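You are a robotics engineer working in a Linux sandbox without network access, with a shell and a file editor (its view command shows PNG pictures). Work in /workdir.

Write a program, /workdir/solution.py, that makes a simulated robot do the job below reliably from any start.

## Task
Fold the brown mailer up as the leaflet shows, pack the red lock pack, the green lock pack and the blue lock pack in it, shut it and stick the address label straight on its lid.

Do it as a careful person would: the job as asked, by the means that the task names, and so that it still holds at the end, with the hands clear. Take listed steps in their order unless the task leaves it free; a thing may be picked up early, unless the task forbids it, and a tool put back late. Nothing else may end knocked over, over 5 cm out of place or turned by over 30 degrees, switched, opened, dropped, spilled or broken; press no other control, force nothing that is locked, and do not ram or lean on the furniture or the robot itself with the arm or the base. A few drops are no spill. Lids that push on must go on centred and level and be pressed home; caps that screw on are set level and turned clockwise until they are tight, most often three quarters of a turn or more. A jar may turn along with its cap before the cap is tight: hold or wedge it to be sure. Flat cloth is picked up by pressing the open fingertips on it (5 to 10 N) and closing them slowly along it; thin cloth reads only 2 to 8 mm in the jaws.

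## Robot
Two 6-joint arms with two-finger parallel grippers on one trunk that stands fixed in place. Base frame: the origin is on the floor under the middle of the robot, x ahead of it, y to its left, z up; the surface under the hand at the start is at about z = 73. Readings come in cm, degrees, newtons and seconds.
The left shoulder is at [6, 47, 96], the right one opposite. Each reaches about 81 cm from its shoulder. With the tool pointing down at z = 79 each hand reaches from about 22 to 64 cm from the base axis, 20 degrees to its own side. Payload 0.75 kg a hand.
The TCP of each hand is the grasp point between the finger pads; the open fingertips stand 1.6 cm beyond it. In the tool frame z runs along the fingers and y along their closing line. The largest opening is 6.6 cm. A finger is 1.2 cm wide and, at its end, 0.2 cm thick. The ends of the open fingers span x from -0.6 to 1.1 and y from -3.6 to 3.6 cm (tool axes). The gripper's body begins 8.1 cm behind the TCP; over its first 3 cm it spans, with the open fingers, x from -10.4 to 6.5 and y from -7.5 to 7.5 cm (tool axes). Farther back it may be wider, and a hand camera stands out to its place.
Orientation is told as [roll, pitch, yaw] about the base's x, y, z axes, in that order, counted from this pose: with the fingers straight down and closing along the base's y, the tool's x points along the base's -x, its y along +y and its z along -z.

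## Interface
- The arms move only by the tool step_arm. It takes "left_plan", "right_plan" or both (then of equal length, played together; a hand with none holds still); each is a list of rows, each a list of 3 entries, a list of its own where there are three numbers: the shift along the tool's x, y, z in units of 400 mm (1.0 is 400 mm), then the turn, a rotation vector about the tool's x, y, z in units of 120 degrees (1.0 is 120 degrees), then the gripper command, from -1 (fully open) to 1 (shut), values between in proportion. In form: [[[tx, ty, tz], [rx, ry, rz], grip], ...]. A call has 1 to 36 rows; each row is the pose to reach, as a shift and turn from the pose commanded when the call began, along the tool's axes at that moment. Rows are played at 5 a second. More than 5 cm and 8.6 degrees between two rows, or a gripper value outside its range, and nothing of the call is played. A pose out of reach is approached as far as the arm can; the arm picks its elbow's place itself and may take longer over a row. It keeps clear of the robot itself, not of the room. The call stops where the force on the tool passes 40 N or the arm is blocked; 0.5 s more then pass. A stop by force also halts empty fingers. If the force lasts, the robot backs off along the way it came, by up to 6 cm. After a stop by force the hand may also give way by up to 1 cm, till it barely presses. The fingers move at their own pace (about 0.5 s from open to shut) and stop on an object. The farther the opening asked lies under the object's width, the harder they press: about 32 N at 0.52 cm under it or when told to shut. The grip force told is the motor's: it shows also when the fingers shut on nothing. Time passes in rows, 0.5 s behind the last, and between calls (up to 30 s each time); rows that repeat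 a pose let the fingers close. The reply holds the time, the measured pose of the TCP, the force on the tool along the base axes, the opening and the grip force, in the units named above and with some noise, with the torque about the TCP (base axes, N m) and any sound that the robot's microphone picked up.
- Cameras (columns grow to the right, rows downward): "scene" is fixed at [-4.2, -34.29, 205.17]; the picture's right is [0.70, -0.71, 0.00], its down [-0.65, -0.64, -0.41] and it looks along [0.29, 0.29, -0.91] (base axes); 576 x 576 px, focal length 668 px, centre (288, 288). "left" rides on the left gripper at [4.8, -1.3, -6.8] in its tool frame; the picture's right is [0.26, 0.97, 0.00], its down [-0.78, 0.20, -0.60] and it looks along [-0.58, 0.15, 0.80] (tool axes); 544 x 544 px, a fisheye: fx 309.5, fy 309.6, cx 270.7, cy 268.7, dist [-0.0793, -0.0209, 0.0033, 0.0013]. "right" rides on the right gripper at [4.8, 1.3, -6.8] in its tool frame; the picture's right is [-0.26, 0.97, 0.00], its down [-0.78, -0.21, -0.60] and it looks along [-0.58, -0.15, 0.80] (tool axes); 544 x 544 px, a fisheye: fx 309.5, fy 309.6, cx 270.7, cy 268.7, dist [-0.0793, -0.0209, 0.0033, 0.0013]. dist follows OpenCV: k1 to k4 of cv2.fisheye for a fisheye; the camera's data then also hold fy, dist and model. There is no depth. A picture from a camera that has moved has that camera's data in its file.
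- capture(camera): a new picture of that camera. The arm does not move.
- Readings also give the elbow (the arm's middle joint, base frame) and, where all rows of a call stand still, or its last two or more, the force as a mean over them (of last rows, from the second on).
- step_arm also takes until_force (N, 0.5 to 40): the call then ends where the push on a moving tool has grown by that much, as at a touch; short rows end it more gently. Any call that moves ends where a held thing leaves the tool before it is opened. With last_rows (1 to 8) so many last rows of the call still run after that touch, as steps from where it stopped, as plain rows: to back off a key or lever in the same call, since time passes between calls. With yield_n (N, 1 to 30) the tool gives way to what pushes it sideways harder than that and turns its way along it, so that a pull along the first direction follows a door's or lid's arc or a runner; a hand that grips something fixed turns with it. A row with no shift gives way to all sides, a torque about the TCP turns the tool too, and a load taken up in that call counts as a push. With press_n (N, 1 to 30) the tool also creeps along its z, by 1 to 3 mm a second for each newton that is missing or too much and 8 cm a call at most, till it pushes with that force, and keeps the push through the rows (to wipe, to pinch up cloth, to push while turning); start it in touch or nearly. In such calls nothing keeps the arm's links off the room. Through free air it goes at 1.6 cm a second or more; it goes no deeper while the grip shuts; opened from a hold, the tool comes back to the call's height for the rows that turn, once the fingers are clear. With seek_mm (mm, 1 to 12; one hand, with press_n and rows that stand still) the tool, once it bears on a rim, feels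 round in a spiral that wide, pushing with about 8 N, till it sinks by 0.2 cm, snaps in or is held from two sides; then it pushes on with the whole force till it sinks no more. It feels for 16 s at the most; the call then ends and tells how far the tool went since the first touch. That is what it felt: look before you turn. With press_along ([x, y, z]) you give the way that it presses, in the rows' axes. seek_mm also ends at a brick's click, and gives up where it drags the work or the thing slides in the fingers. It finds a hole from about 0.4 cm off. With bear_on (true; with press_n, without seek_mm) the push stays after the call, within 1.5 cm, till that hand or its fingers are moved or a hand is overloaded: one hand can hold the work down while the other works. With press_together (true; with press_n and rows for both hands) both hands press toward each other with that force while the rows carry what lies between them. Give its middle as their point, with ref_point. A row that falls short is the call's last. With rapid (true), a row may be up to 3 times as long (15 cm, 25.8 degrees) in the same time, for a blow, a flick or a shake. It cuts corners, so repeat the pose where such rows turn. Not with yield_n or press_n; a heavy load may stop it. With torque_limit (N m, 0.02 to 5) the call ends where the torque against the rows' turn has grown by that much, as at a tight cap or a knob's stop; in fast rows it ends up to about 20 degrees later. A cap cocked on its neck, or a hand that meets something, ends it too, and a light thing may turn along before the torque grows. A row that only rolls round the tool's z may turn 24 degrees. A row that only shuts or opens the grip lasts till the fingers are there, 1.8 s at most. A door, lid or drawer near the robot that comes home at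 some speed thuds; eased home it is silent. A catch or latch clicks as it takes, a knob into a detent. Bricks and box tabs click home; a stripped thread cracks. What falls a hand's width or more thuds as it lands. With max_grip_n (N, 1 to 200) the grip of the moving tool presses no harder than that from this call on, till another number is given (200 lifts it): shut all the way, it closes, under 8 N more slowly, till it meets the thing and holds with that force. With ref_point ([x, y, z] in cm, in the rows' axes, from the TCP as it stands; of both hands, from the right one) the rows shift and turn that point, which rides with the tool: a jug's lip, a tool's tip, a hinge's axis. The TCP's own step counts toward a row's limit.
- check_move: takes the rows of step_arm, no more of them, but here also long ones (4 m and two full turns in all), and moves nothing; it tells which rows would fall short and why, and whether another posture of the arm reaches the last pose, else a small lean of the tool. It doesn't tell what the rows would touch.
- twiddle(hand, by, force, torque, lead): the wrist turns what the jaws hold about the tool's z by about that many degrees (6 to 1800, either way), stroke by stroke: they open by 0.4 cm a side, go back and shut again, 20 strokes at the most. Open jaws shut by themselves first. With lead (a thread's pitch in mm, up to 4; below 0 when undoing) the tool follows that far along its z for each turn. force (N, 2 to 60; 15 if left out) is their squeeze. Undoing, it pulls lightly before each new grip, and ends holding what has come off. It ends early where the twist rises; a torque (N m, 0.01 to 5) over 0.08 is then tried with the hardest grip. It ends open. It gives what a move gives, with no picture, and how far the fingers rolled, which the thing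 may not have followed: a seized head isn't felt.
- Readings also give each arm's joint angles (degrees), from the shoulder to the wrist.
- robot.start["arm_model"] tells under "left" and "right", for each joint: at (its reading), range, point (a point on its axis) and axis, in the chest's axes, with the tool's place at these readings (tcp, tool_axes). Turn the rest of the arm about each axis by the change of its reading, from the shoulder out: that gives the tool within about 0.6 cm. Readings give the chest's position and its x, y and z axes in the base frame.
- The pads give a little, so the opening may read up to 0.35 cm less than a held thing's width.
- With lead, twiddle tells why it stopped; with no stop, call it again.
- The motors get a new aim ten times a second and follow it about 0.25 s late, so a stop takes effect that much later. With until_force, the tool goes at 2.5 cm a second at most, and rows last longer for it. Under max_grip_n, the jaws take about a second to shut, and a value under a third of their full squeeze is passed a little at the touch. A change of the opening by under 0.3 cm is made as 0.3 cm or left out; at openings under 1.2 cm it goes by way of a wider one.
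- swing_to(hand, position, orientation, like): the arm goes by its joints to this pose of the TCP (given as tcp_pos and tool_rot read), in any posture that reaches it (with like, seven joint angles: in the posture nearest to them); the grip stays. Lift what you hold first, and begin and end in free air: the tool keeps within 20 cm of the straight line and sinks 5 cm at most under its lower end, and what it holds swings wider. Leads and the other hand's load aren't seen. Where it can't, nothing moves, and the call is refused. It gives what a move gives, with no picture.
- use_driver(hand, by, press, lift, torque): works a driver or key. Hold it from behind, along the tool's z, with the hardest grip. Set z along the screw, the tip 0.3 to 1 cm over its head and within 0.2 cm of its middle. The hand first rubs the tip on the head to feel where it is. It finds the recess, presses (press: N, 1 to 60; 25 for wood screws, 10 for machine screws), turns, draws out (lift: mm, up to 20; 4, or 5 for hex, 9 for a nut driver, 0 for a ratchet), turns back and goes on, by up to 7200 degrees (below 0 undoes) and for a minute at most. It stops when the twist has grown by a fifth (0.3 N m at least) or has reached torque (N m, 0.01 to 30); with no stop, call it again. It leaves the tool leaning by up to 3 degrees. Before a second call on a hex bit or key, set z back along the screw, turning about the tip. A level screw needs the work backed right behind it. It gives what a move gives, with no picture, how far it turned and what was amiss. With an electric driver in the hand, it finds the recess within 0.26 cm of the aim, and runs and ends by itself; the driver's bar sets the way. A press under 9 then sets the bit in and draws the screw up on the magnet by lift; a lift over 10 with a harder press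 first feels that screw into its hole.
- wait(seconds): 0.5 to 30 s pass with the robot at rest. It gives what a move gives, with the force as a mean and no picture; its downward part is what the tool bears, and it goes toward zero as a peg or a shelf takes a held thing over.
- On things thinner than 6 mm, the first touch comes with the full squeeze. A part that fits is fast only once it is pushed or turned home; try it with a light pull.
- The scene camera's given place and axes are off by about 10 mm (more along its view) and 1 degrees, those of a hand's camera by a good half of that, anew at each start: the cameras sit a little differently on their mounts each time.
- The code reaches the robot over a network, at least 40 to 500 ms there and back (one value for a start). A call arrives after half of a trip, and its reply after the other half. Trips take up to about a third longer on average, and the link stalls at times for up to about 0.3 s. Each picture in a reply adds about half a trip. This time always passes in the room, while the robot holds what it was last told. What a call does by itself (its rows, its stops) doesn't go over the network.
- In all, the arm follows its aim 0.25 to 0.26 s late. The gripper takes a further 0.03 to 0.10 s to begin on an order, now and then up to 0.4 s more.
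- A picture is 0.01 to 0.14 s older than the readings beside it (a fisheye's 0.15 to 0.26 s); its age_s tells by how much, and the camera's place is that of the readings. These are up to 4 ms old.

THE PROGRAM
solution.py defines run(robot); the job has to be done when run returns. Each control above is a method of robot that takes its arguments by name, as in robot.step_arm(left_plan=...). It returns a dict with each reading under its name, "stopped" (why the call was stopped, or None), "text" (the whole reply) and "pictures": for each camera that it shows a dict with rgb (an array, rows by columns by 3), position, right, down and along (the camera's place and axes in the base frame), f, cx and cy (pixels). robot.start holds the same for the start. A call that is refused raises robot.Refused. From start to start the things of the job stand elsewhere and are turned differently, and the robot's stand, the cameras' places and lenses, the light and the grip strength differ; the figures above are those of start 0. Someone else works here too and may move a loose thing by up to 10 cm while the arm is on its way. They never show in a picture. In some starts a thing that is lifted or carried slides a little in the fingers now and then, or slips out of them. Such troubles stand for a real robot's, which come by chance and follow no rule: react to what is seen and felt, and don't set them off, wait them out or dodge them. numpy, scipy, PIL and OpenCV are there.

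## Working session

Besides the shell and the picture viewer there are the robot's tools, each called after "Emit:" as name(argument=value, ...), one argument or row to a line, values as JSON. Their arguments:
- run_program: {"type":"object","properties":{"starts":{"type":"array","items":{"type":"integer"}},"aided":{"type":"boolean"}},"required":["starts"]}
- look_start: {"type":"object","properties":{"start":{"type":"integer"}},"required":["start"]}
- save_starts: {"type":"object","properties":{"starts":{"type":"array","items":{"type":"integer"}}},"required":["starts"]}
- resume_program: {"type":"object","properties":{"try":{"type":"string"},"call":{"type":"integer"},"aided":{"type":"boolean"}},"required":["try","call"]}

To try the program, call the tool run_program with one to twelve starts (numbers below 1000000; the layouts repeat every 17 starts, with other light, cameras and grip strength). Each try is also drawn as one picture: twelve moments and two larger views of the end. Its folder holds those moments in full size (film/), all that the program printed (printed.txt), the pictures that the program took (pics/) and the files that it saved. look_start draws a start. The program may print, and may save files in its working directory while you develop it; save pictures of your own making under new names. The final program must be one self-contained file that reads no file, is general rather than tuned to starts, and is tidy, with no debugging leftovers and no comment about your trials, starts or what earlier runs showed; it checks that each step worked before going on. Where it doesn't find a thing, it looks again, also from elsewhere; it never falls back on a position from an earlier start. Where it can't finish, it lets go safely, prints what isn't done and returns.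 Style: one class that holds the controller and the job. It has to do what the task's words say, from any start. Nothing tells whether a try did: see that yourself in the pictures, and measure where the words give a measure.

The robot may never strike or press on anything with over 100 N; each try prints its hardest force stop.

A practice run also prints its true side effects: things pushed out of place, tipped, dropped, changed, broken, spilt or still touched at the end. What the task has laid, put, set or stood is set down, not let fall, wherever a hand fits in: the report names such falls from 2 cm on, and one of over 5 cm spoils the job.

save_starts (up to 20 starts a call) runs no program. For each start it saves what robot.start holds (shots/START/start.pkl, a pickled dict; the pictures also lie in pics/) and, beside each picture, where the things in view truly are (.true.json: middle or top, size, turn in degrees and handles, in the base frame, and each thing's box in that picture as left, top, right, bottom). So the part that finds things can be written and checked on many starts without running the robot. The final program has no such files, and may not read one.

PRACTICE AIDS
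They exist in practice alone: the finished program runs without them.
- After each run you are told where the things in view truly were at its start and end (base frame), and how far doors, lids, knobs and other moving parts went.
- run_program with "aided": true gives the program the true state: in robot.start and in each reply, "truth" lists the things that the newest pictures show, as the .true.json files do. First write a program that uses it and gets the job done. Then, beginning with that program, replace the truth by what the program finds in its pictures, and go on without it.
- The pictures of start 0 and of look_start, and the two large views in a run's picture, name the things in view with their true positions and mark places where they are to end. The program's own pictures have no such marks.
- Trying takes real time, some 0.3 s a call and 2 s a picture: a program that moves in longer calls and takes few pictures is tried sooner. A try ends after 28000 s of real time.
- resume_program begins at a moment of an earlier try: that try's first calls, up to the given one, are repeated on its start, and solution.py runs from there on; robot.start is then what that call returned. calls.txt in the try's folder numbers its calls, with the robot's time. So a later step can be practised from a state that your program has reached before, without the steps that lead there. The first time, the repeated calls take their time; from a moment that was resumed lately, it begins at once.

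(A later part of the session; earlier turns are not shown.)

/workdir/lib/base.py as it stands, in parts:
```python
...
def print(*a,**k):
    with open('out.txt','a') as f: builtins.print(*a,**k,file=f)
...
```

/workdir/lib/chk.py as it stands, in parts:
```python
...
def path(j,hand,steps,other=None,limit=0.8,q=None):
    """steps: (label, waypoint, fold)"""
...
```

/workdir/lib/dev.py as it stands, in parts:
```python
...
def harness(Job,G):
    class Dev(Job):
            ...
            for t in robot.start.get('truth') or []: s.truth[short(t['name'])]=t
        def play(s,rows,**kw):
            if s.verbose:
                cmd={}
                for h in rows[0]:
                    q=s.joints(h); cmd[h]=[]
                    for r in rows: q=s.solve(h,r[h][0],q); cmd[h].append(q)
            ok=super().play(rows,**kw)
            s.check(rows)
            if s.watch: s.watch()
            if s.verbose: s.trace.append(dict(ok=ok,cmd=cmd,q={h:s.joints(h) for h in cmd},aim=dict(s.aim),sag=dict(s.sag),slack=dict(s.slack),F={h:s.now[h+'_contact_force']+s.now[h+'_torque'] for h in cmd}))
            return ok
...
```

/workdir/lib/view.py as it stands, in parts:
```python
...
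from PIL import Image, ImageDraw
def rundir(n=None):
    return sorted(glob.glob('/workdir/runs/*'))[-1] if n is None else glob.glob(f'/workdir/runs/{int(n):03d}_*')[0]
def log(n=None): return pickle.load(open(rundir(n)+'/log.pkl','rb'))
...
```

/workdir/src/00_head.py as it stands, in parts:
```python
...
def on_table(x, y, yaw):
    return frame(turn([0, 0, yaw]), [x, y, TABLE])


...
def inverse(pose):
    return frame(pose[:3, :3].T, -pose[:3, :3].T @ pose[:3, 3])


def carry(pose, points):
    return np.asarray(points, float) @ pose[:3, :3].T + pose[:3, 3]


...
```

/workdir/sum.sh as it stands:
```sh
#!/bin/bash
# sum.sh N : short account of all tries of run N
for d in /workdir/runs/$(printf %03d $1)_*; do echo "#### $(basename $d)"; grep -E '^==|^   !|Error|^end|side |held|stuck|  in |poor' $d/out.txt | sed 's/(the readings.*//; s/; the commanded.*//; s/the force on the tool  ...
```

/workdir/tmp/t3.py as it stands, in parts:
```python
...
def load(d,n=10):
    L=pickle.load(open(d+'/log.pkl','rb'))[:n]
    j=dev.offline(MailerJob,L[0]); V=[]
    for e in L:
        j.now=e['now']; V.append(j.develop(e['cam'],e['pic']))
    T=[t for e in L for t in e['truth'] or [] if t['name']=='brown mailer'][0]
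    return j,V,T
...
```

Emit:
run_program(
  starts=[27,30,18,20,24,28],
  aided=true,
)

```text
start 27: the program ran to its end; ended at 566 s after 223 calls; force stops 2, the hardest at 47 N; side effects: order box right roll is still touched; picture: runs/094_start27/film.png
truly, at the start (base frame, cm): brown mailer middle [30.3, -12.0, 73.1], turned -80.0 degrees; red lock pack middle [28.2, 17.7, 74.0], turned -17.0 degrees; brown mailer inside top [30.7, -11.9, 73.3], turned -80.0 degrees; green lock pack middle [41.7, 15.7, 74.0], turned 69.0 degrees; blue lock pack middle [63.7, 17.7, 74.0], turned 58.0 degrees; address label middle [40.3, -37.2, 80.5], turned -121.0 degrees; brown mailer left inner wall middle [26.8, 7.1, 73.1], turned to 0.0 degrees (shut 90.0, open 0.0); brown mailer left wall top middle [27.4, 3.7, 73.1], turned to 0.0 degrees (shut 90.0, open 0.0); brown mailer left back ear middle [37.0, 1.0, 73.1], turned to 0.0 degrees (shut 90.0, open 0.0); brown mailer left outer wall middle [28.1, 0.3, 73.1], turned to -0.0 degrees (shut 90.0, open 0.0); brown mailer right wall top middle [33.1, -27.7, 73.1], turned to 0.0 degrees (shut 90.0, open 0.0); brown mailer right outer wall middle [32.5, -24.3, 73.1], turned to -0.0 degrees (shut 90.0, open 0.0); brown mailer right back ear middle [41.1, -21.8, 73.1], turned to 0.0 degrees (shut 90.0, open 0.0); brown mailer right inner wall middle [33.7, -31.1, 73.1], turned to 0.0 degrees (shut 90.0, open 0.0); label feeder middle [43.6, -39.1, 76.7], turned -121.0 degrees; brown mailer left lid wing middle [46.1, 1.6, 73.1], turned to 0.0 degrees (shut 90.0, open 0.0)
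truly, at the end (base frame, cm): brown mailer middle [38.0, -3.4, 73.2], turned -91.0 degrees; red lock pack middle [54.3, 17.7, 76.0], turned 1.0 degrees; brown mailer inside top [38.4, -3.4, 73.3], turned -91.0 degrees; green lock pack middle [54.4, 17.7, 74.0], turned -179.0 degrees; blue lock pack middle [63.7, 17.7, 74.0], turned 58.0 degrees; address label middle [40.3, -37.2, 80.5], turned -121.0 degrees; brown mailer right inner wall middle [37.8, -22.8, 73.2], turned to 0.6 degrees (shut 90.0, open 0.0); brown mailer right wall top middle [37.8, -19.3, 73.1], turned to -0.3 degrees (shut 90.0, open 0.0); brown mailer right outer wall middle [37.9, -15.9, 73.2], turned to 0.0 degrees (shut 90.0, open 0.0); brown mailer right front ear middle [31.2, -14.8, 76.1], turned to -15.1 degrees (shut 90.0, open 0.0); brown mailer right back ear middle [45.6, -14.3, 76.2], turned to -44.7 degrees (shut 90.0, open 0.0); brown mailer left lid wing middle [46.2, 7.0, 84.8], turned to 11.9 degrees (shut 90.0, open 0.0); brown mailer right lid wing middle [46.3, -14.0, 84.6], turned to 0.1 degrees (shut 90.0, open 0.0); brown mailer front wall middle [32.0, -3.3, 76.3], turned to 87.7 degrees (shut 90.0, open 0.0); label feeder middle [43.6, -39.1, 76.7], turned -121.0 degrees; brown mailer back wall middle [43.8, -3.4, 76.3], turned to 91.6 degrees (shut 90.0, open 0.0)
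truly, parts that move: brown mailer left inner wall turns from 90 (shut) to 0 (open) degrees: 0 at the start, 0 to 55.6 on the way, 26.4 at the end; brown mailer left wall top turns from 90 (shut) to 0 (open) degrees: 0 at the start, -1.3 to 1.1 on the way, -0 at the end; brown mailer left back ear turns from 90 (shut) to 0 (open) degrees: 0 at the start, -78.6 to 0.3 on the way, -44.7 at the end; brown mailer left outer wall turns from 90 (shut) to 0 (open) degrees: -0 at the start, -0.5 to 1.6 on the way, -0 at the end; brown mailer right wall top turns from 90 (shut) to 0 (open) degrees: 0 at the start, -0.4 to 2.9 on the way, -0.3 at the end; brown mailer right outer wall turns from 90 (shut) to 0 (open) degrees: -0 at the start, -0.4 to 2.4 on the way, 0 at the end; brown mailer right back ear turns from 90 (shut) to 0 (open) degrees: 0 at the start, -44.9 to 0.1 on the way, -44.7 at the end; brown mailer right inner wall turns from 90 (shut) to 0 (open) degrees: 0 at the start, 0 to 1.5 on the way, 0.6 at the end

start 30: the program ran to its end; ended at 1004 s after 453 calls; force stops 1, the hardest at 40 N; side effects: none; picture: runs/094_start30/film.png
truly, at the start (base frame, cm): brown mailer middle [23.9, -6.0, 73.1], turned -82.0 degrees; red lock pack middle [21.3, 22.8, 74.0], turned 13.0 degrees; brown mailer inside top [24.2, -5.9, 73.3], turned -82.0 degrees; green lock pack middle [31.2, 22.1, 74.0], turned -74.0 degrees; blue lock pack middle [40.6, 22.2, 74.0], turned -93.0 degrees; address label middle [49.8, -33.9, 80.5], turned -124.0 degrees; brown mailer right back ear middle [34.4, -16.2, 73.1], turned to 0.0 degrees (shut 90.0, open 0.0); brown mailer back wall middle [32.8, -4.6, 73.1], turned to -0.0 degrees (shut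 90.0, open 0.0); brown mailer right lid wing middle [43.2, -13.7, 73.1], turned to 0.0 degrees (shut 90.0, open 0.0); brown mailer lid middle [41.6, -3.3, 73.1], turned to -0.0 degrees (shut 90.0, open 0.0); brown mailer right outer wall middle [25.7, -18.3, 73.1], turned to -0.0 degrees (shut 90.0, open 0.0); brown mailer left back ear middle [31.0, 6.8, 73.1], turned to 0.0 degrees (shut 90.0, open 0.0); brown mailer right wall top middle [26.2, -21.8, 73.1], turned to 0.0 degrees (shut 90.0, open 0.0); brown mailer left inner wall middle [21.0, 13.2, 73.1], turned to 0.0 degrees (shut 90.0, open 0.0); brown mailer left lid wing middle [40.1, 7.1, 73.1], turned to 0.0 degrees (shut 90.0, open 0.0); brown mailer left wall top middle [21.5, 9.8, 73.1], turned to 0.0 degrees (shut 90.0, open 0.0)
truly, at the end (base frame, cm): address label middle [38.8, -2.8, 80.4], turned -91.0 degrees; brown mailer right wall top middle [38.4, -9.3, 79.5], turned to 78.7 degrees (shut 90.0, open 0.0); brown mailer left wall top middle [38.7, 8.7, 79.5], turned to 81.1 degrees (shut 90.0, open 0.0); brown mailer right lid wing middle [38.2, -8.2, 77.9], turned to 98.4 degrees (shut 90.0, open 0.0); brown mailer right outer wall middle [38.4, -9.6, 76.3], turned to 89.7 degrees (shut 90.0, open 0.0); brown mailer right inner wall middle [38.4, -8.9, 76.5], turned to 100.5 degrees (shut 90.0, open 0.0); brown mailer left lid wing middle [38.6, 7.7, 77.9], turned to 95.3 degrees (shut 90.0, open 0.0); brown mailer left outer wall middle [38.8, 9.1, 76.3], turned to 89.6 degrees (shut 90.0, open 0.0); brown mailer left inner wall middle [38.7, 8.3, 76.5], turned to 98.2 degrees (shut 90.0, open 0.0); brown mailer lid middle [38.8, -0.3, 80.2], turned to 82.4 degrees (shut 90.0, open 0.0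); brown mailer tuck flap middle [33.0, -0.2, 78.2], turned to 96.0 degrees (shut 90.0, open 0.0); brown mailer back wall middle [44.5, -0.4, 76.3], turned to 89.9 degrees (shut 90.0, open 0.0); brown mailer front wall middle [32.6, -0.2, 76.3], turned to 89.6 degrees (shut 90.0, open 0.0); label feeder middle [53.0, -36.0, 76.7], turned -124.0 degrees; mailer leaflet middle [69.8, -3.7, 86.9], turned -89.0 degrees; yellow buckle middle [41.9, -50.6, 74.0], turned -7.0 degrees
truly, parts that move: brown mailer right back ear turns from 90 (shut) to 0 (open) degrees: 0 at the start, -43.5 to 139.3 on the way, 89.5 at the end; brown mailer back wall turns from 90 (shut) to 0 (open) degrees: -0 at the start, -0.1 to 106.2 on the way, 89.9 at the end; brown mailer right lid wing turns from 90 (shut) to 0 (open) degrees: 0 at the start, 0 to 172 on the way, 98.4 at the end; brown mailer lid turns from 90 (shut) to 0 (open) degrees: -0 at the start, -60 to 87.5 on the way, 82.4 at the end; brown mailer right outer wall turns from 90 (shut) to 0 (open) degrees: -0 at the start, -0.7 to 90.4 on the way, 89.7 at the end; brown mailer left back ear turns from 90 (shut) to 0 (open) degrees: 0 at the start, -76.6 to 147.2 on the way, 89.5 at the end; brown mailer right wall top turns from 90 (shut) to 0 (open) degrees: 0 at the start, -2.2 to 90.5 on the way, 78.7 at the end; brown mailer left inner wall turns from 90 (shut) to 0 (open) degrees: 0 at the start, 0 to 109.8 on the way, 98.2 at the end

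start 18: the program ran to its end; ended at 220 s after 110 calls; force stops 0; side effects: order box front is still touched; picture: runs/094_start18/film.png
truly, at the start (base frame, cm): brown mailer middle [25.8, 3.1, 73.1], turned -69.0 degrees; red lock pack middle [43.1, 15.8, 74.3], turned -174.0 degrees; brown mailer inside top [26.2, 3.3, 73.3], turned -69.0 degrees; green lock pack middle [31.3, 27.7, 74.0], turned -151.0 degrees; blue lock pack middle [52.3, 27.7, 74.0], turned 166.0 degrees; address label middle [26.6, -35.8, 80.5], turned -93.0 degrees; brown mailer left lid wing middle [38.8, 19.5, 73.1], turned to 0.0 degrees (shut 90.0, open 0.0); brown mailer left back ear middle [29.9, 17.2, 73.1], turned to 0.0 degrees (shut 90.0, open 0.0); brown mailer right outer wall middle [30.4, -8.5, 73.1], turned to -0.0 degrees (shut 90.0, open 0.0); brown mailer right wall top middle [31.7, -11.8, 73.1], turned to -0.0 degrees (shut 90.0, open 0.0); brown mailer right front ear middle [21.8, -11.0, 73.1], turned to -0.0 degrees (shut 90.0, open 0.0); brown mailer right back ear middle [38.4, -4.5, 73.1], turned to 0.0 degrees (shut 90.0, open 0.0); brown mailer front wall middle [17.4, -0.2, 73.1], turned to 0.0 degrees (shut 90.0, open 0.0); brown mailer right inner wall middle [32.9, -15.0, 73.1], turned to -0.0 degrees (shut 90.0, open 0.0); brown mailer back wall middle [34.3, 6.4, 73.1], turned to -0.0 degrees (shut 90.0, open 0.0); brown mailer lid middle [42.5, 9.7, 73.1], turned to -0.0 degrees (shut 90.0, open 0.0)
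truly, at the end (base frame, cm): brown mailer middle [38.4, 1.3, 73.1], turned -91.0 degrees; red lock pack middle [57.2, 20.1, 74.0], turned 1.0 degrees; brown mailer inside top [38.8, 1.3, 73.3], turned -91.0 degrees; green lock pack middle [56.9, 20.0, 76.0], turned 0.0 degrees; blue lock pack middle [56.8, 28.1, 74.0], turned -180.0 degrees; address label middle [26.6, -35.8, 80.5], turned -93.0 degrees; brown mailer front wall middle [29.5, 1.5, 73.9], turned to 14.0 degrees (shut 90.0, open 0.0); brown mailer right front ear middle [29.3, -10.1, 73.9], turned to 0.9 degrees (shut 90.0, open 0.0); brown mailer right outer wall middle [38.1, -11.2, 73.2], turned to 0.5 degrees (shut 90.0, open 0.0); brown mailer right wall top middle [38.0, -14.7, 73.2], turned to -0.2 degrees (shut 90.0, open 0.0); brown mailer left front ear middle [29.9, 13.1, 73.9], turned to 0.0 degrees (shut 90.0, open 0.0); brown mailer back wall middle [47.0, 1.1, 74.8], turned to 32.1 degrees (shut 90.0, open 0.0); brown mailer right inner wall middle [37.9, -18.1, 73.2], turned to 0.1 degrees (shut 90.0, open 0.0); brown mailer right back ear middle [46.6, -10.6, 74.8], turned to -0.0 degrees (shut 90.0, open 0.0); brown mailer left outer wall middle [38.7, 13.8, 73.2], turned to 0.5 degrees (shut 90.0, open 0.0); brown mailer left inner wall middle [38.9, 20.7, 73.2], turned to 0.1 degrees (shut 90.0, open 0.0)
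truly, parts that move: brown mailer left lid wing turns from 90 (shut) to 0 (open) degrees: 0 at the start, 0 to 42.7 on the way, 19.3 at the end; brown mailer left back ear turns from 90 (shut) to 0 (open) degrees: 0 at the start, -0.1 to 0.2 on the way, 0.2 at the end; brown mailer right outer wall turns from 90 (shut) to 0 (open) degrees: -0 at the start, -0.1 to 2.4 on the way, 0.5 at the end; brown mailer right wall top turns from 90 (shut) to 0 (open) degrees: -0 at the start, -0.2 to 2.4 on the way, -0.2 at the end; brown mailer right front ear turns from 90 (shut) to 0 (open) degrees: -0 at the start, -0 to 2.1 on the way, 0.9 at the end; brown mailer right back ear turns from 90 (shut) to 0 (open) degrees: 0 at the start, -2.1 to 0.2 on the way, -0 at the end; brown mailer front wall turns from 90 (shut) to 0 (open) degrees: 0 at the start, 0 to 40.3 on the way, 14 at the end; brown mailer right inner wall turns from 90 (shut) to 0 (open) degrees: -0 at the start, -0 to 1.5 on the way, 0.1 at the end

start 20: the program ran to its end; ended at 1040 s after 473 calls; force stops 0; side effects: none; picture: runs/094_start20/film.png
truly, at the start (base frame, cm): brown mailer middle [27.2, -11.2, 73.1], turned -68.0 degrees; red lock pack middle [32.1, 10.9, 74.0], turned -111.0 degrees; brown mailer inside top [27.6, -11.0, 73.3], turned -68.0 degrees; green lock pack middle [29.3, 20.9, 74.0], turned -160.0 degrees; blue lock pack middle [56.6, 13.8, 74.0], turned 39.0 degrees; address label middle [27.4, -43.7, 80.5], turned -74.0 degrees; brown mailer right back ear middle [39.9, -18.5, 73.1], turned to 0.0 degrees (shut 90.0, open 0.0); brown mailer right outer wall middle [32.0, -22.7, 73.1], turned to -0.0 degrees (shut 90.0, open 0.0); brown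 mailer right wall top middle [33.3, -25.9, 73.1], turned to 0.0 degrees (shut 90.0, open 0.0); brown mailer right inner wall middle [34.6, -29.1, 73.1], turned to 0.0 degrees (shut 90.0, open 0.0); brown mailer back wall middle [35.6, -7.7, 73.1], turned to -0.0 degrees (shut 90.0, open 0.0); brown mailer right lid wing middle [47.9, -14.0, 73.1], turned to 0.0 degrees (shut 90.0, open 0.0); brown mailer right front ear middle [23.4, -25.3, 73.1], turned to -0.0 degrees (shut 90.0, open 0.0); brown mailer left back ear middle [31.0, 3.0, 73.1], turned to 0.0 degrees (shut 90.0, open 0.0); brown mailer lid middle [43.8, -4.3, 73.1], turned to -0.0 degrees (shut 90.0, open 0.0); brown mailer left wall top middle [21.1, 3.6, 73.1], turned to 0.0 degrees (shut 90.0, open 0.0)
truly, at the end (base frame, cm): brown mailer middle [29.2, -0.9, 73.1], turned -68.0 degrees; red lock pack middle [30.7, -4.1, 74.3], turned 114.0 degrees; brown mailer inside top [29.5, -0.7, 73.3], turned -68.0 degrees; green lock pack middle [27.3, 0.9, 74.3], turned 119.0 degrees; blue lock pack middle [28.8, -1.4, 76.3], turned 118.0 degrees; address label middle [27.4, -43.7, 80.5], turned -74.0 degrees; brown mailer left lid wing middle [31.3, 11.2, 85.3], turned to 20.6 degrees (shut 90.0, open 0.0); brown mailer right lid wing middle [36.8, -6.0, 85.6], turned to 103.3 degrees (shut 90.0, open 0.0); brown mailer right wall top middle [32.6, -9.2, 79.5], turned to 80.4 degrees (shut 90.0, open 0.0); brown mailer tuck flap middle [35.3, 1.6, 92.5], turned to 61.3 degrees (shut 90.0, open 0.0); brown mailer right outer wall middle [32.7, -9.5, 76.3], turned to 89.6 degrees (shut 90.0, open 0.0); brown mailer right inner wall middle [32.4, -8.9, 76.5], turned to 98.9 degrees (shut 90.0, open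 0.0); brown mailer lid middle [35.9, 1.9, 85.0], turned to -13.9 degrees (shut 90.0, open 0.0); brown mailer left wall top middle [25.8, 7.5, 79.5], turned to 80.4 degrees (shut 90.0, open 0.0); brown mailer left outer wall middle [25.6, 7.8, 76.3], turned to 89.6 degrees (shut 90.0, open 0.0); brown mailer left inner wall middle [25.9, 7.1, 76.5], turned to 98.8 degrees (shut 90.0, open 0.0)
truly, parts that move: brown mailer right back ear turns from 90 (shut) to 0 (open) degrees: 0 at the start, -54.4 to 135.9 on the way, 89.5 at the end; brown mailer right outer wall turns from 90 (shut) to 0 (open) degrees: -0 at the start, -0.1 to 90.4 on the way, 89.6 at the end; brown mailer right wall top turns from 90 (shut) to 0 (open) degrees: 0 at the start, -0.6 to 97.7 on the way, 80.4 at the end; brown mailer right inner wall turns from 90 (shut) to 0 (open) degrees: 0 at the start, -0.1 to 109.7 on the way, 98.9 at the end; brown mailer back wall turns from 90 (shut) to 0 (open) degrees: -0 at the start, -0.1 to 101.9 on the way, 90.1 at the end; brown mailer right lid wing turns from 90 (shut) to 0 (open) degrees: 0 at the start, 0 to 172 on the way, 103.3 at the end; brown mailer right front ear turns from 90 (shut) to 0 (open) degrees: -0 at the start, -45.4 to 154.9 on the way, 89.5 at the end; brown mailer left back ear turns from 90 (shut) to 0 (open) degrees: 0 at the start, -78.8 to 148 on the way, 89.5 at the end

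start 24: the program ran to its end; ended at 240 s after 118 calls; force stops 0; side effects: order box is still touched; picture: runs/094_start24/film.png
truly, at the start (base frame, cm): brown mailer middle [30.5, -5.2, 73.1], turned -53.0 degrees; red lock pack middle [28.2, 18.0, 74.0], turned -102.0 degrees; brown mailer inside top [30.8, -4.9, 73.3], turned -53.0 degrees; green lock pack middle [46.4, 23.3, 74.0], turned -79.0 degrees; blue lock pack middle [50.7, 10.7, 74.3], turned -58.0 degrees; address label middle [43.7, -37.4, 80.5], turned -71.0 degrees; brown mailer left lid wing middle [38.6, 14.1, 73.1], turned to 0.0 degrees (shut 90.0, open 0.0); brown mailer right outer wall middle [38.0, -15.2, 73.1], turned to -0.0 degrees (shut 90.0, open 0.0); brown mailer right front ear middle [30.4, -19.8, 73.1], turned to -0.0 degrees (shut 90.0, open 0.0); brown mailer left back ear middle [30.7, 9.5, 73.1], turned to 0.0 degrees (shut 90.0, open 0.0); brown mailer front wall middle [23.3, -10.6, 73.1], turned to 0.0 degrees (shut 90.0, open 0.0); brown mailer right wall top middle [40.1, -17.9, 73.1], turned to 0.0 degrees (shut 90.0, open 0.0); brown mailer right back ear middle [44.6, -9.1, 73.1], turned to -0.0 degrees (shut 90.0, open 0.0); brown mailer right inner wall middle [42.2, -20.7, 73.1], turned to 0.0 degrees (shut 90.0, open 0.0); brown mailer back wall middle [37.8, 0.3, 73.1], turned to -0.0 degrees (shut 90.0, open 0.0); brown mailer lid middle [44.9, 5.6, 73.1], turned to -0.0 degrees (shut 90.0, open 0.0)
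truly, at the end (base frame, cm): brown mailer middle [36.3, 1.4, 73.1], turned -92.0 degrees; red lock pack middle [56.9, 22.8, 78.0], turned 180.0 degrees; brown mailer inside top [36.7, 1.4, 73.3], turned -92.0 degrees; green lock pack middle [56.9, 23.0, 76.0], turned 179.0 degrees; blue lock pack middle [57.1, 22.8, 74.0], turned 179.0 degrees; address label middle [43.7, -37.4, 80.5], turned -71.0 degrees; brown mailer front wall middle [27.2, 1.7, 73.2], turned to 0.1 degrees (shut 90.0, open 0.0); brown mailer right front ear middle [26.9, -9.9, 73.2], turned to 1.0 degrees (shut 90.0, open 0.0); brown mailer right outer wall middle [35.8, -11.1, 73.2], turned to 0.0 degrees (shut 90.0, open 0.0); brown mailer right wall top middle [35.7, -14.6, 73.2], turned to -0.1 degrees (shut 90.0, open 0.0); brown mailer left front ear middle [27.8, 13.3, 73.2], turned to 0.0 degrees (shut 90.0, open 0.0); brown mailer back wall middle [44.9, 1.1, 74.8], turned to 31.6 degrees (shut 90.0, open 0.0); brown mailer right inner wall middle [35.6, -18.0, 73.2], turned to 0.1 degrees (shut 90.0, open 0.0); brown mailer right back ear middle [44.3, -10.5, 74.7], turned to -0.1 degrees (shut 90.0, open 0.0); brown mailer left outer wall middle [36.7, 13.9, 73.2], turned to 0.1 degrees (shut 90.0, open 0.0); brown mailer left lid wing middle [52.4, 11.2, 80.3], turned to 24.2 degrees (shut 90.0, open 0.0)
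truly, parts that move: brown mailer left lid wing turns from 90 (shut) to 0 (open) degrees: 0 at the start, 0 to 51.5 on the way, 24.2 at the end; brown mailer right outer wall turns from 90 (shut) to 0 (open) degrees: -0 at the start, -0.3 to 2.3 on the way, 0 at the end; brown mailer right front ear turns from 90 (shut) to 0 (open) degrees: -0 at the start, -0 to 1.7 on the way, 1 at the end; brown mailer left back ear turns from 90 (shut) to 0 (open) degrees: 0 at the start, -0.1 to 0.3 on the way, 0.3 at the end; brown mailer front wall turns from 90 (shut) to 0 (open) degrees: 0 at the start, 0 to 0.1 on the way, 0.1 at the end; brown mailer right wall top turns from 90 (shut) to 0 (open) degrees: 0 at the start, -0.3 to 3.4 on the way, -0.1 at the end; brown mailer right back ear turns from 90 (shut) to 0 (open) degrees: -0 at the start, -2.1 to 0.1 on the way, -0.1 at the end; brown mailer right inner wall turns from 90 (shut) to 0 (open) degrees: 0 at the start, 0 to 1.9 on the way, 0.1 at the end

start 28: the program ran to its end; ended at 376 s after 165 calls; force stops 0; side effects: order box left roll is still touched; order box left inner is still touched; picture: runs/094_start28/film.png
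truly, at the start (base frame, cm): brown mailer middle [26.7, 9.0, 73.2], turned -104.0 degrees; red lock pack middle [53.2, 19.1, 74.2], turned 119.0 degrees; brown mailer inside top [27.1, 8.9, 73.3], turned -104.0 degrees; green lock pack middle [26.2, 32.0, 74.2], turned 172.0 degrees; blue lock pack middle [58.5, 31.7, 74.0], turned -86.0 degrees; address label middle [35.4, -33.2, 80.5], turned -85.0 degrees; brown mailer right back ear middle [32.6, -4.4, 73.2], turned to -0.0 degrees (shut 90.0, open 0.0); brown mailer right lid wing middle [41.6, -5.5, 73.1], turned to 0.0 degrees (shut 90.0, open 0.0); brown mailer back wall middle [35.5, 6.8, 73.2], turned to -0.0 degrees (shut 90.0, open 0.0); brown mailer lid middle [44.1, 4.7, 73.1], turned to 0.0 degrees (shut 90.0, open 0.0); brown mailer right outer wall middle [23.7, -3.1, 73.1], turned to -0.0 degrees (shut 90.0, open 0.0); brown mailer left inner wall middle [31.4, 27.9, 73.1], turned to 0.0 degrees (shut 90.0, open 0.0); brown mailer right wall top middle [22.8, -6.5, 73.1], turned to 0.0 degrees (shut 90.0, open 0.0); brown mailer left wall top middle [30.6, 24.5, 73.1], turned to -0.0 degrees (shut 90.0, open 0.0); brown mailer right inner wall middle [22.0, -9.8, 73.1], turned to 0.0 degrees (shut 90.0, open 0.0); brown mailer tuck flap middle [52.4, 2.6, 73.1], turned to 0.0 degrees (shut 90.0, open 0.0)
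truly, at the end (base frame, cm): brown mailer middle [37.2, 1.4, 73.2], turned -89.0 degrees; red lock pack middle [55.8, 24.4, 74.0], turned 179.0 degrees; brown mailer inside top [37.6, 1.5, 73.3], turned -89.0 degrees; green lock pack middle [52.8, 16.1, 74.0], turned 163.0 degrees; blue lock pack middle [58.5, 31.7, 74.0], turned -86.0 degrees; address label middle [35.4, -33.2, 80.5], turned -85.0 degrees; brown mailer left inner wall middle [36.9, 20.9, 73.1], turned to 0.4 degrees (shut 90.0, open 0.0); brown mailer left wall top middle [37.0, 17.4, 73.1], turned to -0.3 degrees (shut 90.0, open 0.0); brown mailer left outer wall middle [37.0, 13.9, 73.2], turned to -0.0 degrees (shut 90.0, open 0.0); brown mailer left front ear middle [29.9, 12.6, 76.2], turned to -31.7 degrees (shut 90.0, open 0.0); brown mailer left back ear middle [44.6, 12.4, 76.3], turned to -44.6 degrees (shut 90.0, open 0.0); brown mailer right lid wing middle [45.4, -9.0, 84.7], turned to 0.1 degrees (shut 90.0, open 0.0); brown mailer left lid wing middle [44.7, 12.1, 84.9], turned to 10.4 degrees (shut 90.0, open 0.0); brown mailer front wall middle [31.5, 1.4, 76.3], turned to 92.3 degrees (shut 90.0, open 0.0); brown mailer back wall middle [43.0, 1.5, 76.3], turned to 93.2 degrees (shut 90.0, open 0.0); brown mailer right back ear middle [45.0, -9.3, 76.3], turned to -44.6 degrees (shut 90.0, open 0.0)
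truly, parts that move: brown mailer right back ear turns from 90 (shut) to 0 (open) degrees: -0 at the start, -51.2 to 0.2 on the way, -44.6 at the end; brown mailer right lid wing turns from 90 (shut) to 0 (open) degrees: 0 at the start, 0 to 0.1 on the way, 0.1 at the end; brown mailer back wall turns from 90 (shut) to 0 (open) degrees: -0 at the start, -0.8 to 110.1 on the way, 93.2 at the end; brown mailer lid turns from 90 (shut) to 0 (open) degrees: 0 at the start, -59.3 to 6.9 on the way, -28.2 at the end; brown mailer right outer wall turns from 90 (shut) to 0 (open) degrees: -0 at the start, -0.2 to 2.4 on the way, -0 at the end; brown mailer left inner wall turns from 90 (shut) to 0 (open) degrees: 0 at the start, -0.1 to 0.6 on the way, 0.4 at the end; brown mailer right wall top turns from 90 (shut) to 0 (open) degrees: 0 at the start, -0.5 to 2.7 on the way, -0.5 at the end; brown mailer left wall top turns from 90 (shut) to 0 (open) degrees: -0 at the start, -0.5 to -0 on the way, -0.3 at the end
```

```bash
cd /workdir; ./sum.sh 94
```

```text
#### 094_start18
survey@22 clear_table@59 raise_lid@96 t=183.9 11:23
   !110 [220.2] stopped in row 2 (right hand): the held thing left the tool
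TypeError: harness.<locals>.Dev.play() takes 2 positional arguments but 3 were given
end @110 t=220.2
#### 094_start20
survey@20 clear_table@77 raise_lid@124 fold_front@176 fold_back@235 open_sides@269 fold_left_ears@288 t=677.2 11:35
   !309 [724.8] heard: click, click
   side left clicks 2 [0.87 0.61]
fold_left_side@316 fold_right_ears@334 t=778.5 11:37
   !350 [811.9] heard: click, click
   side right clicks 2 [0.87 0.77]
fold_right_side@359 t=827.8 11:39
  in (([ 0.63, -3.46,  0.3 ]), (-0.6772536667432163))
  in (([0.72, 2.52, 0.3 ]), (0.5059616951651348))
  in (([ 0.53, -0.25,  2.3 ]), (179.81119883005024))
pack@424 t=942.4 11:41
   poor look 0.42524916943521596
   !457 [1008.8] left hand out of reach, row 3 (row 3: the arm would meet the robot's body; short by 0.7 cm and 0.0 degrees)
   !463 [1020.9] left hand out of reach, row 3 (row 3: the arm would meet the robot's body; short by 0.5 cm and 0.0 degrees)
   !469 [1033.1] left hand out of reach, row 3 (row 3: the arm would meet the robot's body; short by 0.7 cm and 0.0 degrees)
RuntimeError: the box could not be taken hold of
end @473 t=1039.0
#### 094_start24
survey@22 clear_table@57 raise_lid@106 t=211.1 11:24
   !118 [240.2] stopped in row 9 (right hand): the held thing left the tool
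TypeError: harness.<locals>.Dev.play() takes 2 positional arguments but 3 were given
end @118 t=240.2
#### 094_start27
survey@24 clear_table@50 raise_lid@98 fold_front@160 t=401.1 11:28
   !178 [451.7] stopped in row 4 (left hand):  at 47 N 
   !180 [455.8] stopped in row 8 (left hand):  at 47 N 
fold_back@194 t=497.7 11:30
   !223 [566.0] stopped in row 8 (right hand): the held thing left the tool
TypeError: harness.<locals>.Dev.play() takes 2 positional arguments but 3 were given
end @223 t=566.0
#### 094_start28
survey@24 clear_table@68 raise_lid@99 fold_front@134 fold_back@159 t=363.9 11:27
   !165 [376.0] stopped in row 9 (left hand): the held thing left the tool
TypeError: harness.<locals>.Dev.play() takes 2 positional arguments but 3 were given
end @165 t=376.0
#### 094_start30
survey@20 clear_table@60 raise_lid@97 fold_front@132 t=320.8 11:26
   !143 [353.8] stopped in row 5 (left hand):  at 40 N 
fold_back@158 open_sides@194 fold_left_ears@213 t=533.6 11:31
   !231 [579.2] heard: click, click
   side left clicks 2 [0.86 0.62]
fold_left_side@238 fold_right_ears@256 t=635.4 11:34
   !271 [669.1] heard: click, click
   side right clicks 2 [0.87 0.76]
fold_right_side@280 t=686.0 11:35
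  in (([ 0.62, -3.29,  0.3 ]), (179.4750669986366))
  in (([1.86, 2.3 , 0.3 ]), (-1.6839845964407532))
  in (([ 1.28, -0.11,  2.3 ]), (179.73728730049535))
pack@331 crease_lid@370 shut@405 t=921.7 11:41
   held (([ 0.77,  0.31, -0.01]), ([-1.44,  0.45, -0.15]))
   stuck [ 0.01 -3.57  7.03] 3.2752262602252284
stick_label@450 t=1002.6 11:44
end @453 t=1002.6
```

```bash
cd /workdir; sed -i 's/def play(s,rows,\*\*kw):/def play(s,rows,*a,**kw):/; s/ok=super().play(rows,\*\*kw)/ok=super().play(rows,*a,**kw)/' lib/dev.py; sed -n '/== pack/,$p' runs/094_start30/out.txt | cut -c1-200; echo; sed -n '/== pack/,/Trace/p' runs/094_start20/out.txt | cut -c1-200
```

```text
== pack @331 t=780.1 11:37
  look77 [31.2  1.2] -0.4 err [-0.2 -0.3 -0.4] good 544/667 lid -32/None
  pic78 : tuck 14, Lwing 9, lid 7, Ltop 81, Lback ear 90, Linner 98, Louter 90, back 91, front 91 | box 30.9 1.9 73.2 -7.0 tilt 0
   r tip [ 6.1  -0.03 20.96] miss [0.09 0.02 0.35] F [ 9. 12.  0.] w 0.0
  pic79 : tuck 45, Lwing 9, lid 5, Ltop 81, Lback ear 90, Linner 98, Louter 90, back 91, front 91 | box 30.7 1.7 73.1 -5.0 tilt 0
   r tip [ 1.72  0.13 20.93] miss [ 0.3  -0.13  0.32] F [ 6.  8. -1.] w 0.0
  pic80 : tuck 118, Lwing 9, lid 3, Ltop 81, Lback ear 90, Linner 98, Louter 90, back 91, Rtop 79 | box 30.8 1.7 73.1 -4.0 tilt 0
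   r tip [ 2.39 -0.06 16.86] miss [0.48 0.05 0.52] F [2. 2. 8.] w 0.0
  pic81 : Rwing 110, Lwing 9, tuck 62, Rtop 79, Ltop 81, Rback ear 90, Lback ear 90, Rinner 100, Linner 98 | box 31.3 2.2 73.2 -2.0 tilt 0
  pic82 : Rwing 162, Lwing 8, lid -1, tuck 62, Rtop 79, Ltop 81, Rback ear 90, Lback ear 90, Rinner 100, back 91 | box 31.8 2.1 73.2 0.0 tilt 0
  pic83 : Rwing 172, Lwing 8, lid -1, tuck 62, Rtop 79, Ltop 81, Rback ear 90, Lback ear 90, back 91, Rinner 100 | box 31.7 2.1 73.2 0.0 tilt 0
   r tip [ 5.94  4.1  12.84] miss [ 0.04  0.11 -0.11] F [-7. -4.  2.] w 0.71
  pic84 : Rwing 172, Lwing 118, lid -1, tuck 62, Ltop 81, Rtop 79, Lback ear 90, Rback ear 90, Linner 98, Louter 90 | box 31.7 2.0 73.2 -1.0 tilt 0
  pic85 : Rwing 172, Lwing 167, lid -2, tuck 62, Rtop 79, Ltop 81, Rback ear 90, Lback ear 90, back 91, Rinner 100 | box 31.9 2.0 73.2 -2.0 tilt 0
  pic86 : Rwing 172, Lwing 172, lid -2, tuck 62, Rtop 79, Ltop 81, Rback ear 90, Lback ear 90, back 91, Rinner 100 | box 31.8 2.1 73.2 -1.0 tilt 0
   l tip [ 6.05  4.42 12.71] miss [ 0.15  0.21 -0.23] F [-7.  5.  3.] w 0.82
  look88 [31.7  1.7] -2.9 err [-0.2 -0.4  0.1] good 516/618 lid -7/-7 tuck 63/62 Lwing 93/95 Rwing 103/104
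== crease_lid @370 t=858.0 11:40
  pic89 : tuck 77, front 90, lid 58, Rwing 103, Lwing 95, Rtop 79, Ltop 81, Lfront ear 90, Rinner 100, Router 90 | box 32.5 2.0 73.1 -3.0 tilt 0
   r tip [-6.68 -0.04  9.68] miss [-0.07  0.05 -0.13] F [1. 2. 4.] w 0.0
  pic90 : lid 86, tuck 56, front 90, Rwing 103, Rtop 79, Lwing 95, Rinner 100, Ltop 81, back 91, Router 90 | box 32.3 2.1 73.1 -3.0 tilt 0
   r tip [-2.71  0.06  7.29] miss [ 0.55 -0.09  0.1 ] F [2. 1. 5.] w 0.0
  look92 [31.9  1.6] -3.1 err [-0.2 -0.3 -0.1] good 423/495 lid 51/50 tuck 57/55
   l tip [2.12 0.04 9.92] miss [-0.06  0.06 -0.05] F [ 1. -1.  4.] w 6.29
   l tip [6.28 0.07 4.94] miss [-0.06  0.06 -0.05] F [ 1. -1.  4.] w 6.29
   r tip [-6.23 -0.16  7.26] miss [0.17 0.13 0.04] F [-6. -8.  3.] w 0.0
  pic93 : tuck 103, lid 52, back 91, front 91, Lwing 95, Rwing 103, Ltop 81, Linner 98, Louter 90, Rtop 79, Rinner 100 | box 32.4 1.9 73.1 -2.0 tilt 0
   r tip [-5.12 -0.14 10.23] miss [0.15 0.13 0.26] F [-3.  1. -5.] w 0.0
  pic94 : tuck 101, lid 55, back 91, front 91, Lwing 95, Ltop 81, Rwing 103, Linner 98, Louter 90, Rtop 79, Rinner 100 | box 32.4 1.9 73.1 -1.0 tilt 0
  53.653107588983126 r tip [-4.46 -0.12  9.31] miss [-0.3   0.12  0.11] F [ 1. 11. -3.] w 0.0
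   l tip [2.26 0.23 9.52] miss [ 0.27  0.25 -0.27] F [15. -8. -6.] w 6.29
  pic95 : tuck 114, lid 57, back 90, front 91, Lwing 95, Rwing 103, Ltop 81, Linner 98, Louter 90, Rtop 79, Rinner 100 | box 32.4 1.8 73.1 -1.0 tilt 0
  60 r tip [-4.58 -0.05  7.97] miss [-0.16  0.06 -0.12] F [-3.  1.  5.] w 0.0
   l tip [1.89 0.25 9.2 ] miss [ 0.3   0.25 -0.17] F [15. -9. -5.] w 6.32
  pic96 : tuck 114, lid 64, front 90, Lwing 95, Rwing 103, Ltop 81, Linner 98, Louter 90, Rtop 79, Rinner 100, Router 90 | box 32.5 1.8 73.1 -1.0 tilt 0
   ?393 {'r platform': 0.7}
  68 r tip [-4.8  -0.07  6.54] miss [-0.23  0.09 -0.14] F [-2.  3.  4.] w 0.0
   l tip [1.76 0.32 8.58] miss [ 0.45  0.33 -0.09] F [14. -8. -4.] w 6.02
  pic97 : tuck 110, lid 71, front 90, Lwing 95, Ltop 81, Rwing 103, Linner 98, Louter 90, Rtop 79, Rinner 100, Router 90 | box 32.7 1.8 73.1 -1.0 tilt 0
   ?395 {'r platform': 0.5}
  pic98 : tuck 103, lid 72, back 91, front 90, Lwing 95, Ltop 81, Linner 98, Rwing 103, Louter 90, Rtop 79, Rinner 100 | box 32.2 1.7 73.1 -1.0 tilt 0
   r tip [-2.89 -0.28  7.88] miss [0.41 0.23 1.17] F [-3. -6. 27.] w 0.0
  pic99 : lid 82, tuck 97, front 90, Rwing 102, Rtop 79, Lwing 95, back 91, Ltop 81, Router 90, Linner 98, Louter 90 | box 32.0 2.3 73.1 0.0 tilt 0
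  look101 [31.9  1.9] -0.4 err [-0.1 -0.4 -0.4] good 361/409 lid 82/82
== shut @405 t=921.7 11:41
  look103 [38.5  0.1] -0.7 err  good 210/260
   tilt 64 0.0
   label at [ 49.39 -34.32  80.62] -33.78632342625385
  pic106 : Ltop 81, Lwing 95, Louter 90, Linner 98, Rtop 79, lid 83, Router 90, tuck 95, back 89 | box 32.0 2.3 73.1 0.0 tilt 0
   label [49.8, -33.9, 80.5] -124.0 0 [80.4, 80.6] 4.45 lid [38.9, 0.5, 80.2] 83.3
   r tip [ 9.82 33.17  7.21] miss [ 0.08  0.12 -0.07] F [-7. -4.  2.] w 4.45
  pic108 : Ltop 81, Lwing 95, Louter 90, Linner 98, lid 83, Rtop 79, tuck 95 | box 32.0 2.3 73.1 0.0 tilt 0
   label [49.8, -33.9, 80.5] -124.0 0 [80.4, 80.6] 4.45 lid [38.9, 0.5, 80.2] 83.3
  pic110 : Ltop 81, Lwing 95, Louter 90, Linner 98, lid 83, Rtop 79, Router 90 | box 32.0 2.3 73.1 0.0 tilt 0
   label [50.5, -34.3, 82.1] -124.0 10 [80.5, 83.8] 0.0 lid [38.9, 0.5, 80.2] 83.3
   held (array([ 0.77,  0.31, -0.01]), array([-1.44,  0.45, -0.15]))
  pic113 : lid 83, tuck 95, Rtop 79, Rwing 101, front 90, Ltop 81, Lback ear 90, Rinner 100, Rfront ear 90, Lwing 95, Router 90, back 89, Linner 98, Louter 90 | box 38.6 0.6 73.1 0.0 tilt 0
   label [40.0, -1.6, 83.8] -91.0 36 [81.2, 86.3] 0.0 lid [38.9, 0.5, 80.2] 83.3
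  pic115 : tuck 95, lid 83, front 90, Rwing 101, Rtop 79, Rfront ear 90, Rinner 100, Router 90, Ltop 81, Lwing 95, back 89, Lback ear 90, Linner 98, Louter 90 | box 38.6 0.7 73.1 -1.0 tilt 0
   label [39.0, -1.8, 80.8] -91.0 5 [79.9, 81.7] 0.07 lid [38.9, 0.7, 80.2] 83.3
   ?435 {'r platform': 2.4}
  pic117 : lid 82, tuck 96, Rtop 79, Rwing 100, front 90, back 90, Rinner 100, Router 90, Ltop 81, Lwing 95, Rfront ear 90, Linner 98, Louter 90 | box 38.6 0.7 73.1 -1.0 tilt 0
   label [38.8, -1.8, 80.5] -91.0 8 [79.8, 81.2] 1.56 lid [38.8, 0.7, 80.2] 82.0
   stuck [ 0.01 -3.57  7.03] 3.2752262602252284
  pic121 : lid 82, Ltop 81, Lwing 95, Linner 98, tuck 96, Louter 90, back 90, front 90, Rtop 79, Rwing 98, Rinner 100, Router 90, Lfront ear 90 | box 38.6 -0.3 73.1 -1.0 tilt 0
   label [38.8, -2.8, 80.4] -91.0 8 [79.8, 81.0] 6.56 lid [38.8, -0.3, 80.2] 82.4
== stick_label @450 t=1002.6 11:44
  pic124 : Rtop 79, Ltop 81, Rwing 98, Router 90, Rinner 100, Lwing 95, Louter 90, Linner 98, Lfront ear 90, lid 82, tuck 96, back 90, front 90 | box 38.6 -0.3 73.1 -1.0 tilt 0
end @453 t=1002.6

== pack @424 t=942.4 11:41
  pic94 : tuck 29, Lwing 8, lid 4, Ltop 80, Lback ear 90, Linner 99, Louter 90, back 91, front 90 | box 31.5 1.3 73.2 -7.0 tilt 0
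   r tip [ 6.05  0.16 20.51] miss [ 0.04 -0.15 -0.09] F [ 9. 13. -0.] w 0.0
  pic95 : Lwing 9, tuck 54, lid 4, Ltop 80, Lback ear 90, Linner 99, Louter 90, back 91, front 90 | box 31.3 1.4 73.1 -8.0 tilt 0
   r tip [ 1.4  -0.2  20.98] miss [0.   0.2  0.38] F [ 6. 10.  1.] w 0.0
  pic96 : tuck 117, Lwing 8, lid 1, Ltop 80, Lback ear 90, Linner 99, Louter 90, back 91, Rtop 80 | box 31.2 1.4 73.1 -7.0 tilt 0
   r tip [ 1.94  0.01 16.38] miss [ 0.04 -0.01  0.04] F [0. 3. 7.] w 0.0
  pic97 : Rwing 109, Lwing 10, lid -1, Rtop 80, tuck 61, Ltop 80, Rback ear 90, Lback ear 90, Rinner 99, Router 90 | box 31.6 2.0 73.2 -7.0 tilt 0
  pic98 : Rwing 160, Lwing 8, lid -2, tuck 61, Rtop 80, Ltop 80, Rback ear 90, Lback ear 90, Rinner 99, Router 90 | box 32.1 1.8 73.2 -4.0 tilt 0
  pic99 : Rwing 172, Lwing 8, lid -2, tuck 61, Rtop 80, Ltop 80, Rback ear 90, Lback ear 90, Rinner 99, back 91 | box 32.0 1.8 73.2 -5.0 tilt 0
   r tip [ 5.91  4.32 12.7 ] miss [ 0.01 -0.12 -0.24] F [-7. -4.  2.] w 0.72
  pic100 : Rwing 172, Lwing 30, lid -2, tuck 61, Rtop 80, Rback ear 90, Rinner 99, back 91, Router 90, Ltop 80 | box 30.9 1.0 73.1 4.0 tilt 0
  pic101 : Rwing 172, Lwing 44, lid -3, tuck 61, Rtop 80, Ltop 80, Rback ear 90, Lback ear 90, Rinner 99, back 90 | box 33.4 0.5 73.2 -6.0 tilt 0
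  pic102 : Rwing 172, Lwing 45, lid -3, tuck 61, Ltop 80, Rtop 80, Lback ear 90, Rback ear 90, Rinner 99, back 90 | box 33.8 0.7 73.1 -9.0 tilt 0
   l tip [ 9.16  7.23 12.74] miss [ 3.33  2.81 -0.2 ] F [-3. 16.  5.] w 0.0
   poor look 0.42524916943521596
  look104 [29.1 -1.2] 23.3 err [ 0.  -0.5  1.3] good 556/656 lid -7/-8 tuck 60/61 Lwing 21/21 Rwing 100/103
   !457 [1008.8] left hand out of reach, approached as far as the arm can: row 3 (row 3: the arm would meet the robot's body; short by 0.7 cm and 0.0 degrees)
   ?457 {'l platform': 4.1}
   ?458 {'l platform': 2.0}
  look106 [29.4 -1.4] 23.1 err [ 0.2 -0.5  1.1] good 483/705
   !463 [1020.9] left hand out of reach, approached as far as the arm can: row 3 (row 3: the arm would meet the robot's body; short by 0.5 cm and 0.0 degrees)
   ?463 {'l platform': 4.1}
   ?464 {'l platform': 1.9}
  look108 [29.3 -1.4] 23.1 err [ 0.1 -0.5  1.1] good 427/690
   !469 [1033.1] left hand out of reach, approached as far as the arm can: row 3 (row 3: the arm would meet the robot's body; short by 0.7 cm and 0.0 degrees)
   ?469 {'l platform': 4.1}
   ?470 {'l platform': 1.9}
  look110 [29.2 -1.4] 22.9 err [ 0.  -0.5  0.9] good 371/699
Traceback (most recent call last):
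```

```bash
cd /workdir; cat > tmp/pk.py <<'E'
import sys,pickle; sys.path.insert(0,'/workdir/lib')
from chk import *
L=pickle.load(open(sys.argv[1]+'/log.pkl','rb')); b=None
for i,e in enumerate(L):
    T={t['name']:t for t in e['truth'] or []}
    b=T.get('brown mailer',b)
    if i>=int(sys.argv[2]) and any('pack' in k for k in T):
        B=inverse(on_table(*b['centre'][:2],b['yaw']+90))
        print(i,e['tag'],'B' if 'brown mailer' in T else ' ',[(k[0],carry(B,t['centre']).round(1).tolist(),round((t['yaw']-b['yaw']+90)%180-90),t['tilt']) for k,t in T.items() if 'lock pack' in k])
E
python3 tmp/pk.py runs/094_start30 66 | head -24; sed -i 's/def rundir(n=None):/def rundir(n=None):\n    if n and "_" in str(n): return "\/workdir\/runs\/%03d_start%s"%(int(n.split("_")[0]),n.split("_")[1])/' lib/view.py; python3 lib/view.py 94_20 "[97,99,100,101,102,103]" 3 480
```

```text
66 fold_right_ears B [('r', [26.1, 12.8, 3.0], -90, 0), ('g', [26.4, 12.6, 1.0], 89, 0), ('b', [25.3, 21.2, 1.0], 89, 0)]
67 fold_right_ears B [('r', [26.1, 12.8, 3.0], -90, 0), ('g', [26.4, 12.6, 1.0], 89, 0), ('b', [25.3, 21.2, 1.0], 89, 0)]
68 fold_right_side B [('r', [26.1, 12.8, 3.0], -90, 0), ('g', [26.4, 12.6, 1.0], 89, 0), ('b', [25.3, 21.2, 1.0], 89, 0)]
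69 fold_right_side B [('r', [0.6, -3.1, 1.3], 0, 0), ('g', [26.1, 12.7, 1.0], 89, 0), ('b', [25.3, 21.3, 1.0], 89, 0)]
70 fold_right_side B [('r', [0.6, -3.1, 1.3], 0, 0), ('g', [21.4, 17.4, 1.0], -79, 0), ('b', [18.8, 25.6, 1.0], -79, 0)]
71 fold_right_side B [('r', [0.7, -3.4, 1.3], 1, 0), ('g', [-0.7, 2.1, 1.3], 9, 0), ('b', [19.3, 25.1, 1.0], -80, 0)]
72 fold_right_side B [('r', [0.7, -3.4, 1.3], 1, 0), ('g', [-0.7, 2.1, 1.3], 9, 0), ('b', [19.3, 25.1, 1.0], -80, 0)]
73 fold_right_side B [('r', [0.7, -3.4, 1.3], 1, 0), ('g', [-0.7, 2.1, 1.3], 9, 0), ('b', [-0.7, -0.3, 3.3], 10, 0)]
74 fold_right_side B [('r', [0.7, -3.4, 1.3], 1, 0), ('g', [-0.7, 2.1, 1.3], 9, 0), ('b', [-0.7, -0.3, 3.3], 10, 0)]
75 fold_right_side B [('r', [0.7, -3.4, 1.3], 1, 0), ('g', [-0.7, 2.1, 1.3], 9, 0), ('b', [-0.7, -0.3, 3.3], 10, 0)]
76 pack B [('r', [0.8, -3.5, 1.3], 2, 0), ('g', [-0.7, 2.1, 1.3], 9, 0), ('b', [-0.6, -0.3, 3.3], 11, 0)]
77 pack B [('r', [0.8, -3.5, 1.3], 2, 0), ('g', [-0.7, 2.1, 1.3], 9, 0), ('b', [-0.6, -0.3, 3.3], 11, 0)]
78 pack B [('r', [0.4, -3.7, 1.3], 4, 0), ('g', [-1.3, 2.0, 1.3], 13, 0), ('b', [-1.1, -0.5, 3.3], 14, 0)]
79 pack B [('r', [0.1, -3.9, 1.3], 7, 0), ('g', [-1.7, 1.7, 1.3], 14, 0), ('b', [-1.3, -0.9, 3.3], 18, 0)]
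80 pack B [('r', [0.1, -3.9, 1.3], 7, 0), ('g', [-1.6, 1.7, 1.3], 15, 0), ('b', [-1.3, -0.9, 3.3], 18, 0)]
81 pack B [('r', [0.0, -4.0, 1.3], 7, 0), ('g', [-1.7, 1.6, 1.3], 14, 0), ('b', [-1.4, -0.9, 3.3], 18, 0)]
82 pack B [('r', [0.1, -4.0, 1.3], 8, 0), ('g', [-1.6, 1.5, 1.3], 15, 0), ('b', [-1.4, -1.0, 3.3], 19, 0)]
83 pack B [('r', [0.0, -4.0, 1.3], 8, 0), ('g', [-1.7, 1.5, 1.3], 15, 0), ('b', [-1.5, -1.0, 3.3], 18, 0)]
84 pack B [('r', [0.1, -3.9, 1.3], 8, 0), ('g', [-1.6, 1.6, 1.3], 15, 0), ('b', [-1.5, -1.0, 3.3], 19, 0)]
85 pack B [('r', [0.0, -3.9, 1.3], 8, 0), ('g', [-1.6, 1.6, 1.3], 14, 0), ('b', [-1.5, -0.9, 3.3], 18, 0)]
86 pack B [('r', [-0.0, -4.0, 1.3], 7, 0), ('g', [-1.5, 1.7, 1.3], 14, 0), ('b', [-1.5, -0.9, 3.3], 18, 0)]
87 pack B [('r', [-0.1, -3.9, 1.3], 8, 0), ('g', [-1.6, 1.6, 1.3], 14, 0), ('b', [-1.6, -1.0, 3.3], 18, 0)]
88 pack B [('r', [-0.1, -3.9, 1.3], 8, 0), ('g', [-1.6, 1.6, 1.3], 14, 0), ('b', [-1.6, -1.0, 3.3], 18, 0)]
89 crease_lid B [('r', [0.0, -3.9, 1.3], 7, 0), ('g', [-1.5, 1.7, 1.3], 14, 0), ('b', [-1.3, -0.9, 3.3], 17, 0)]
```

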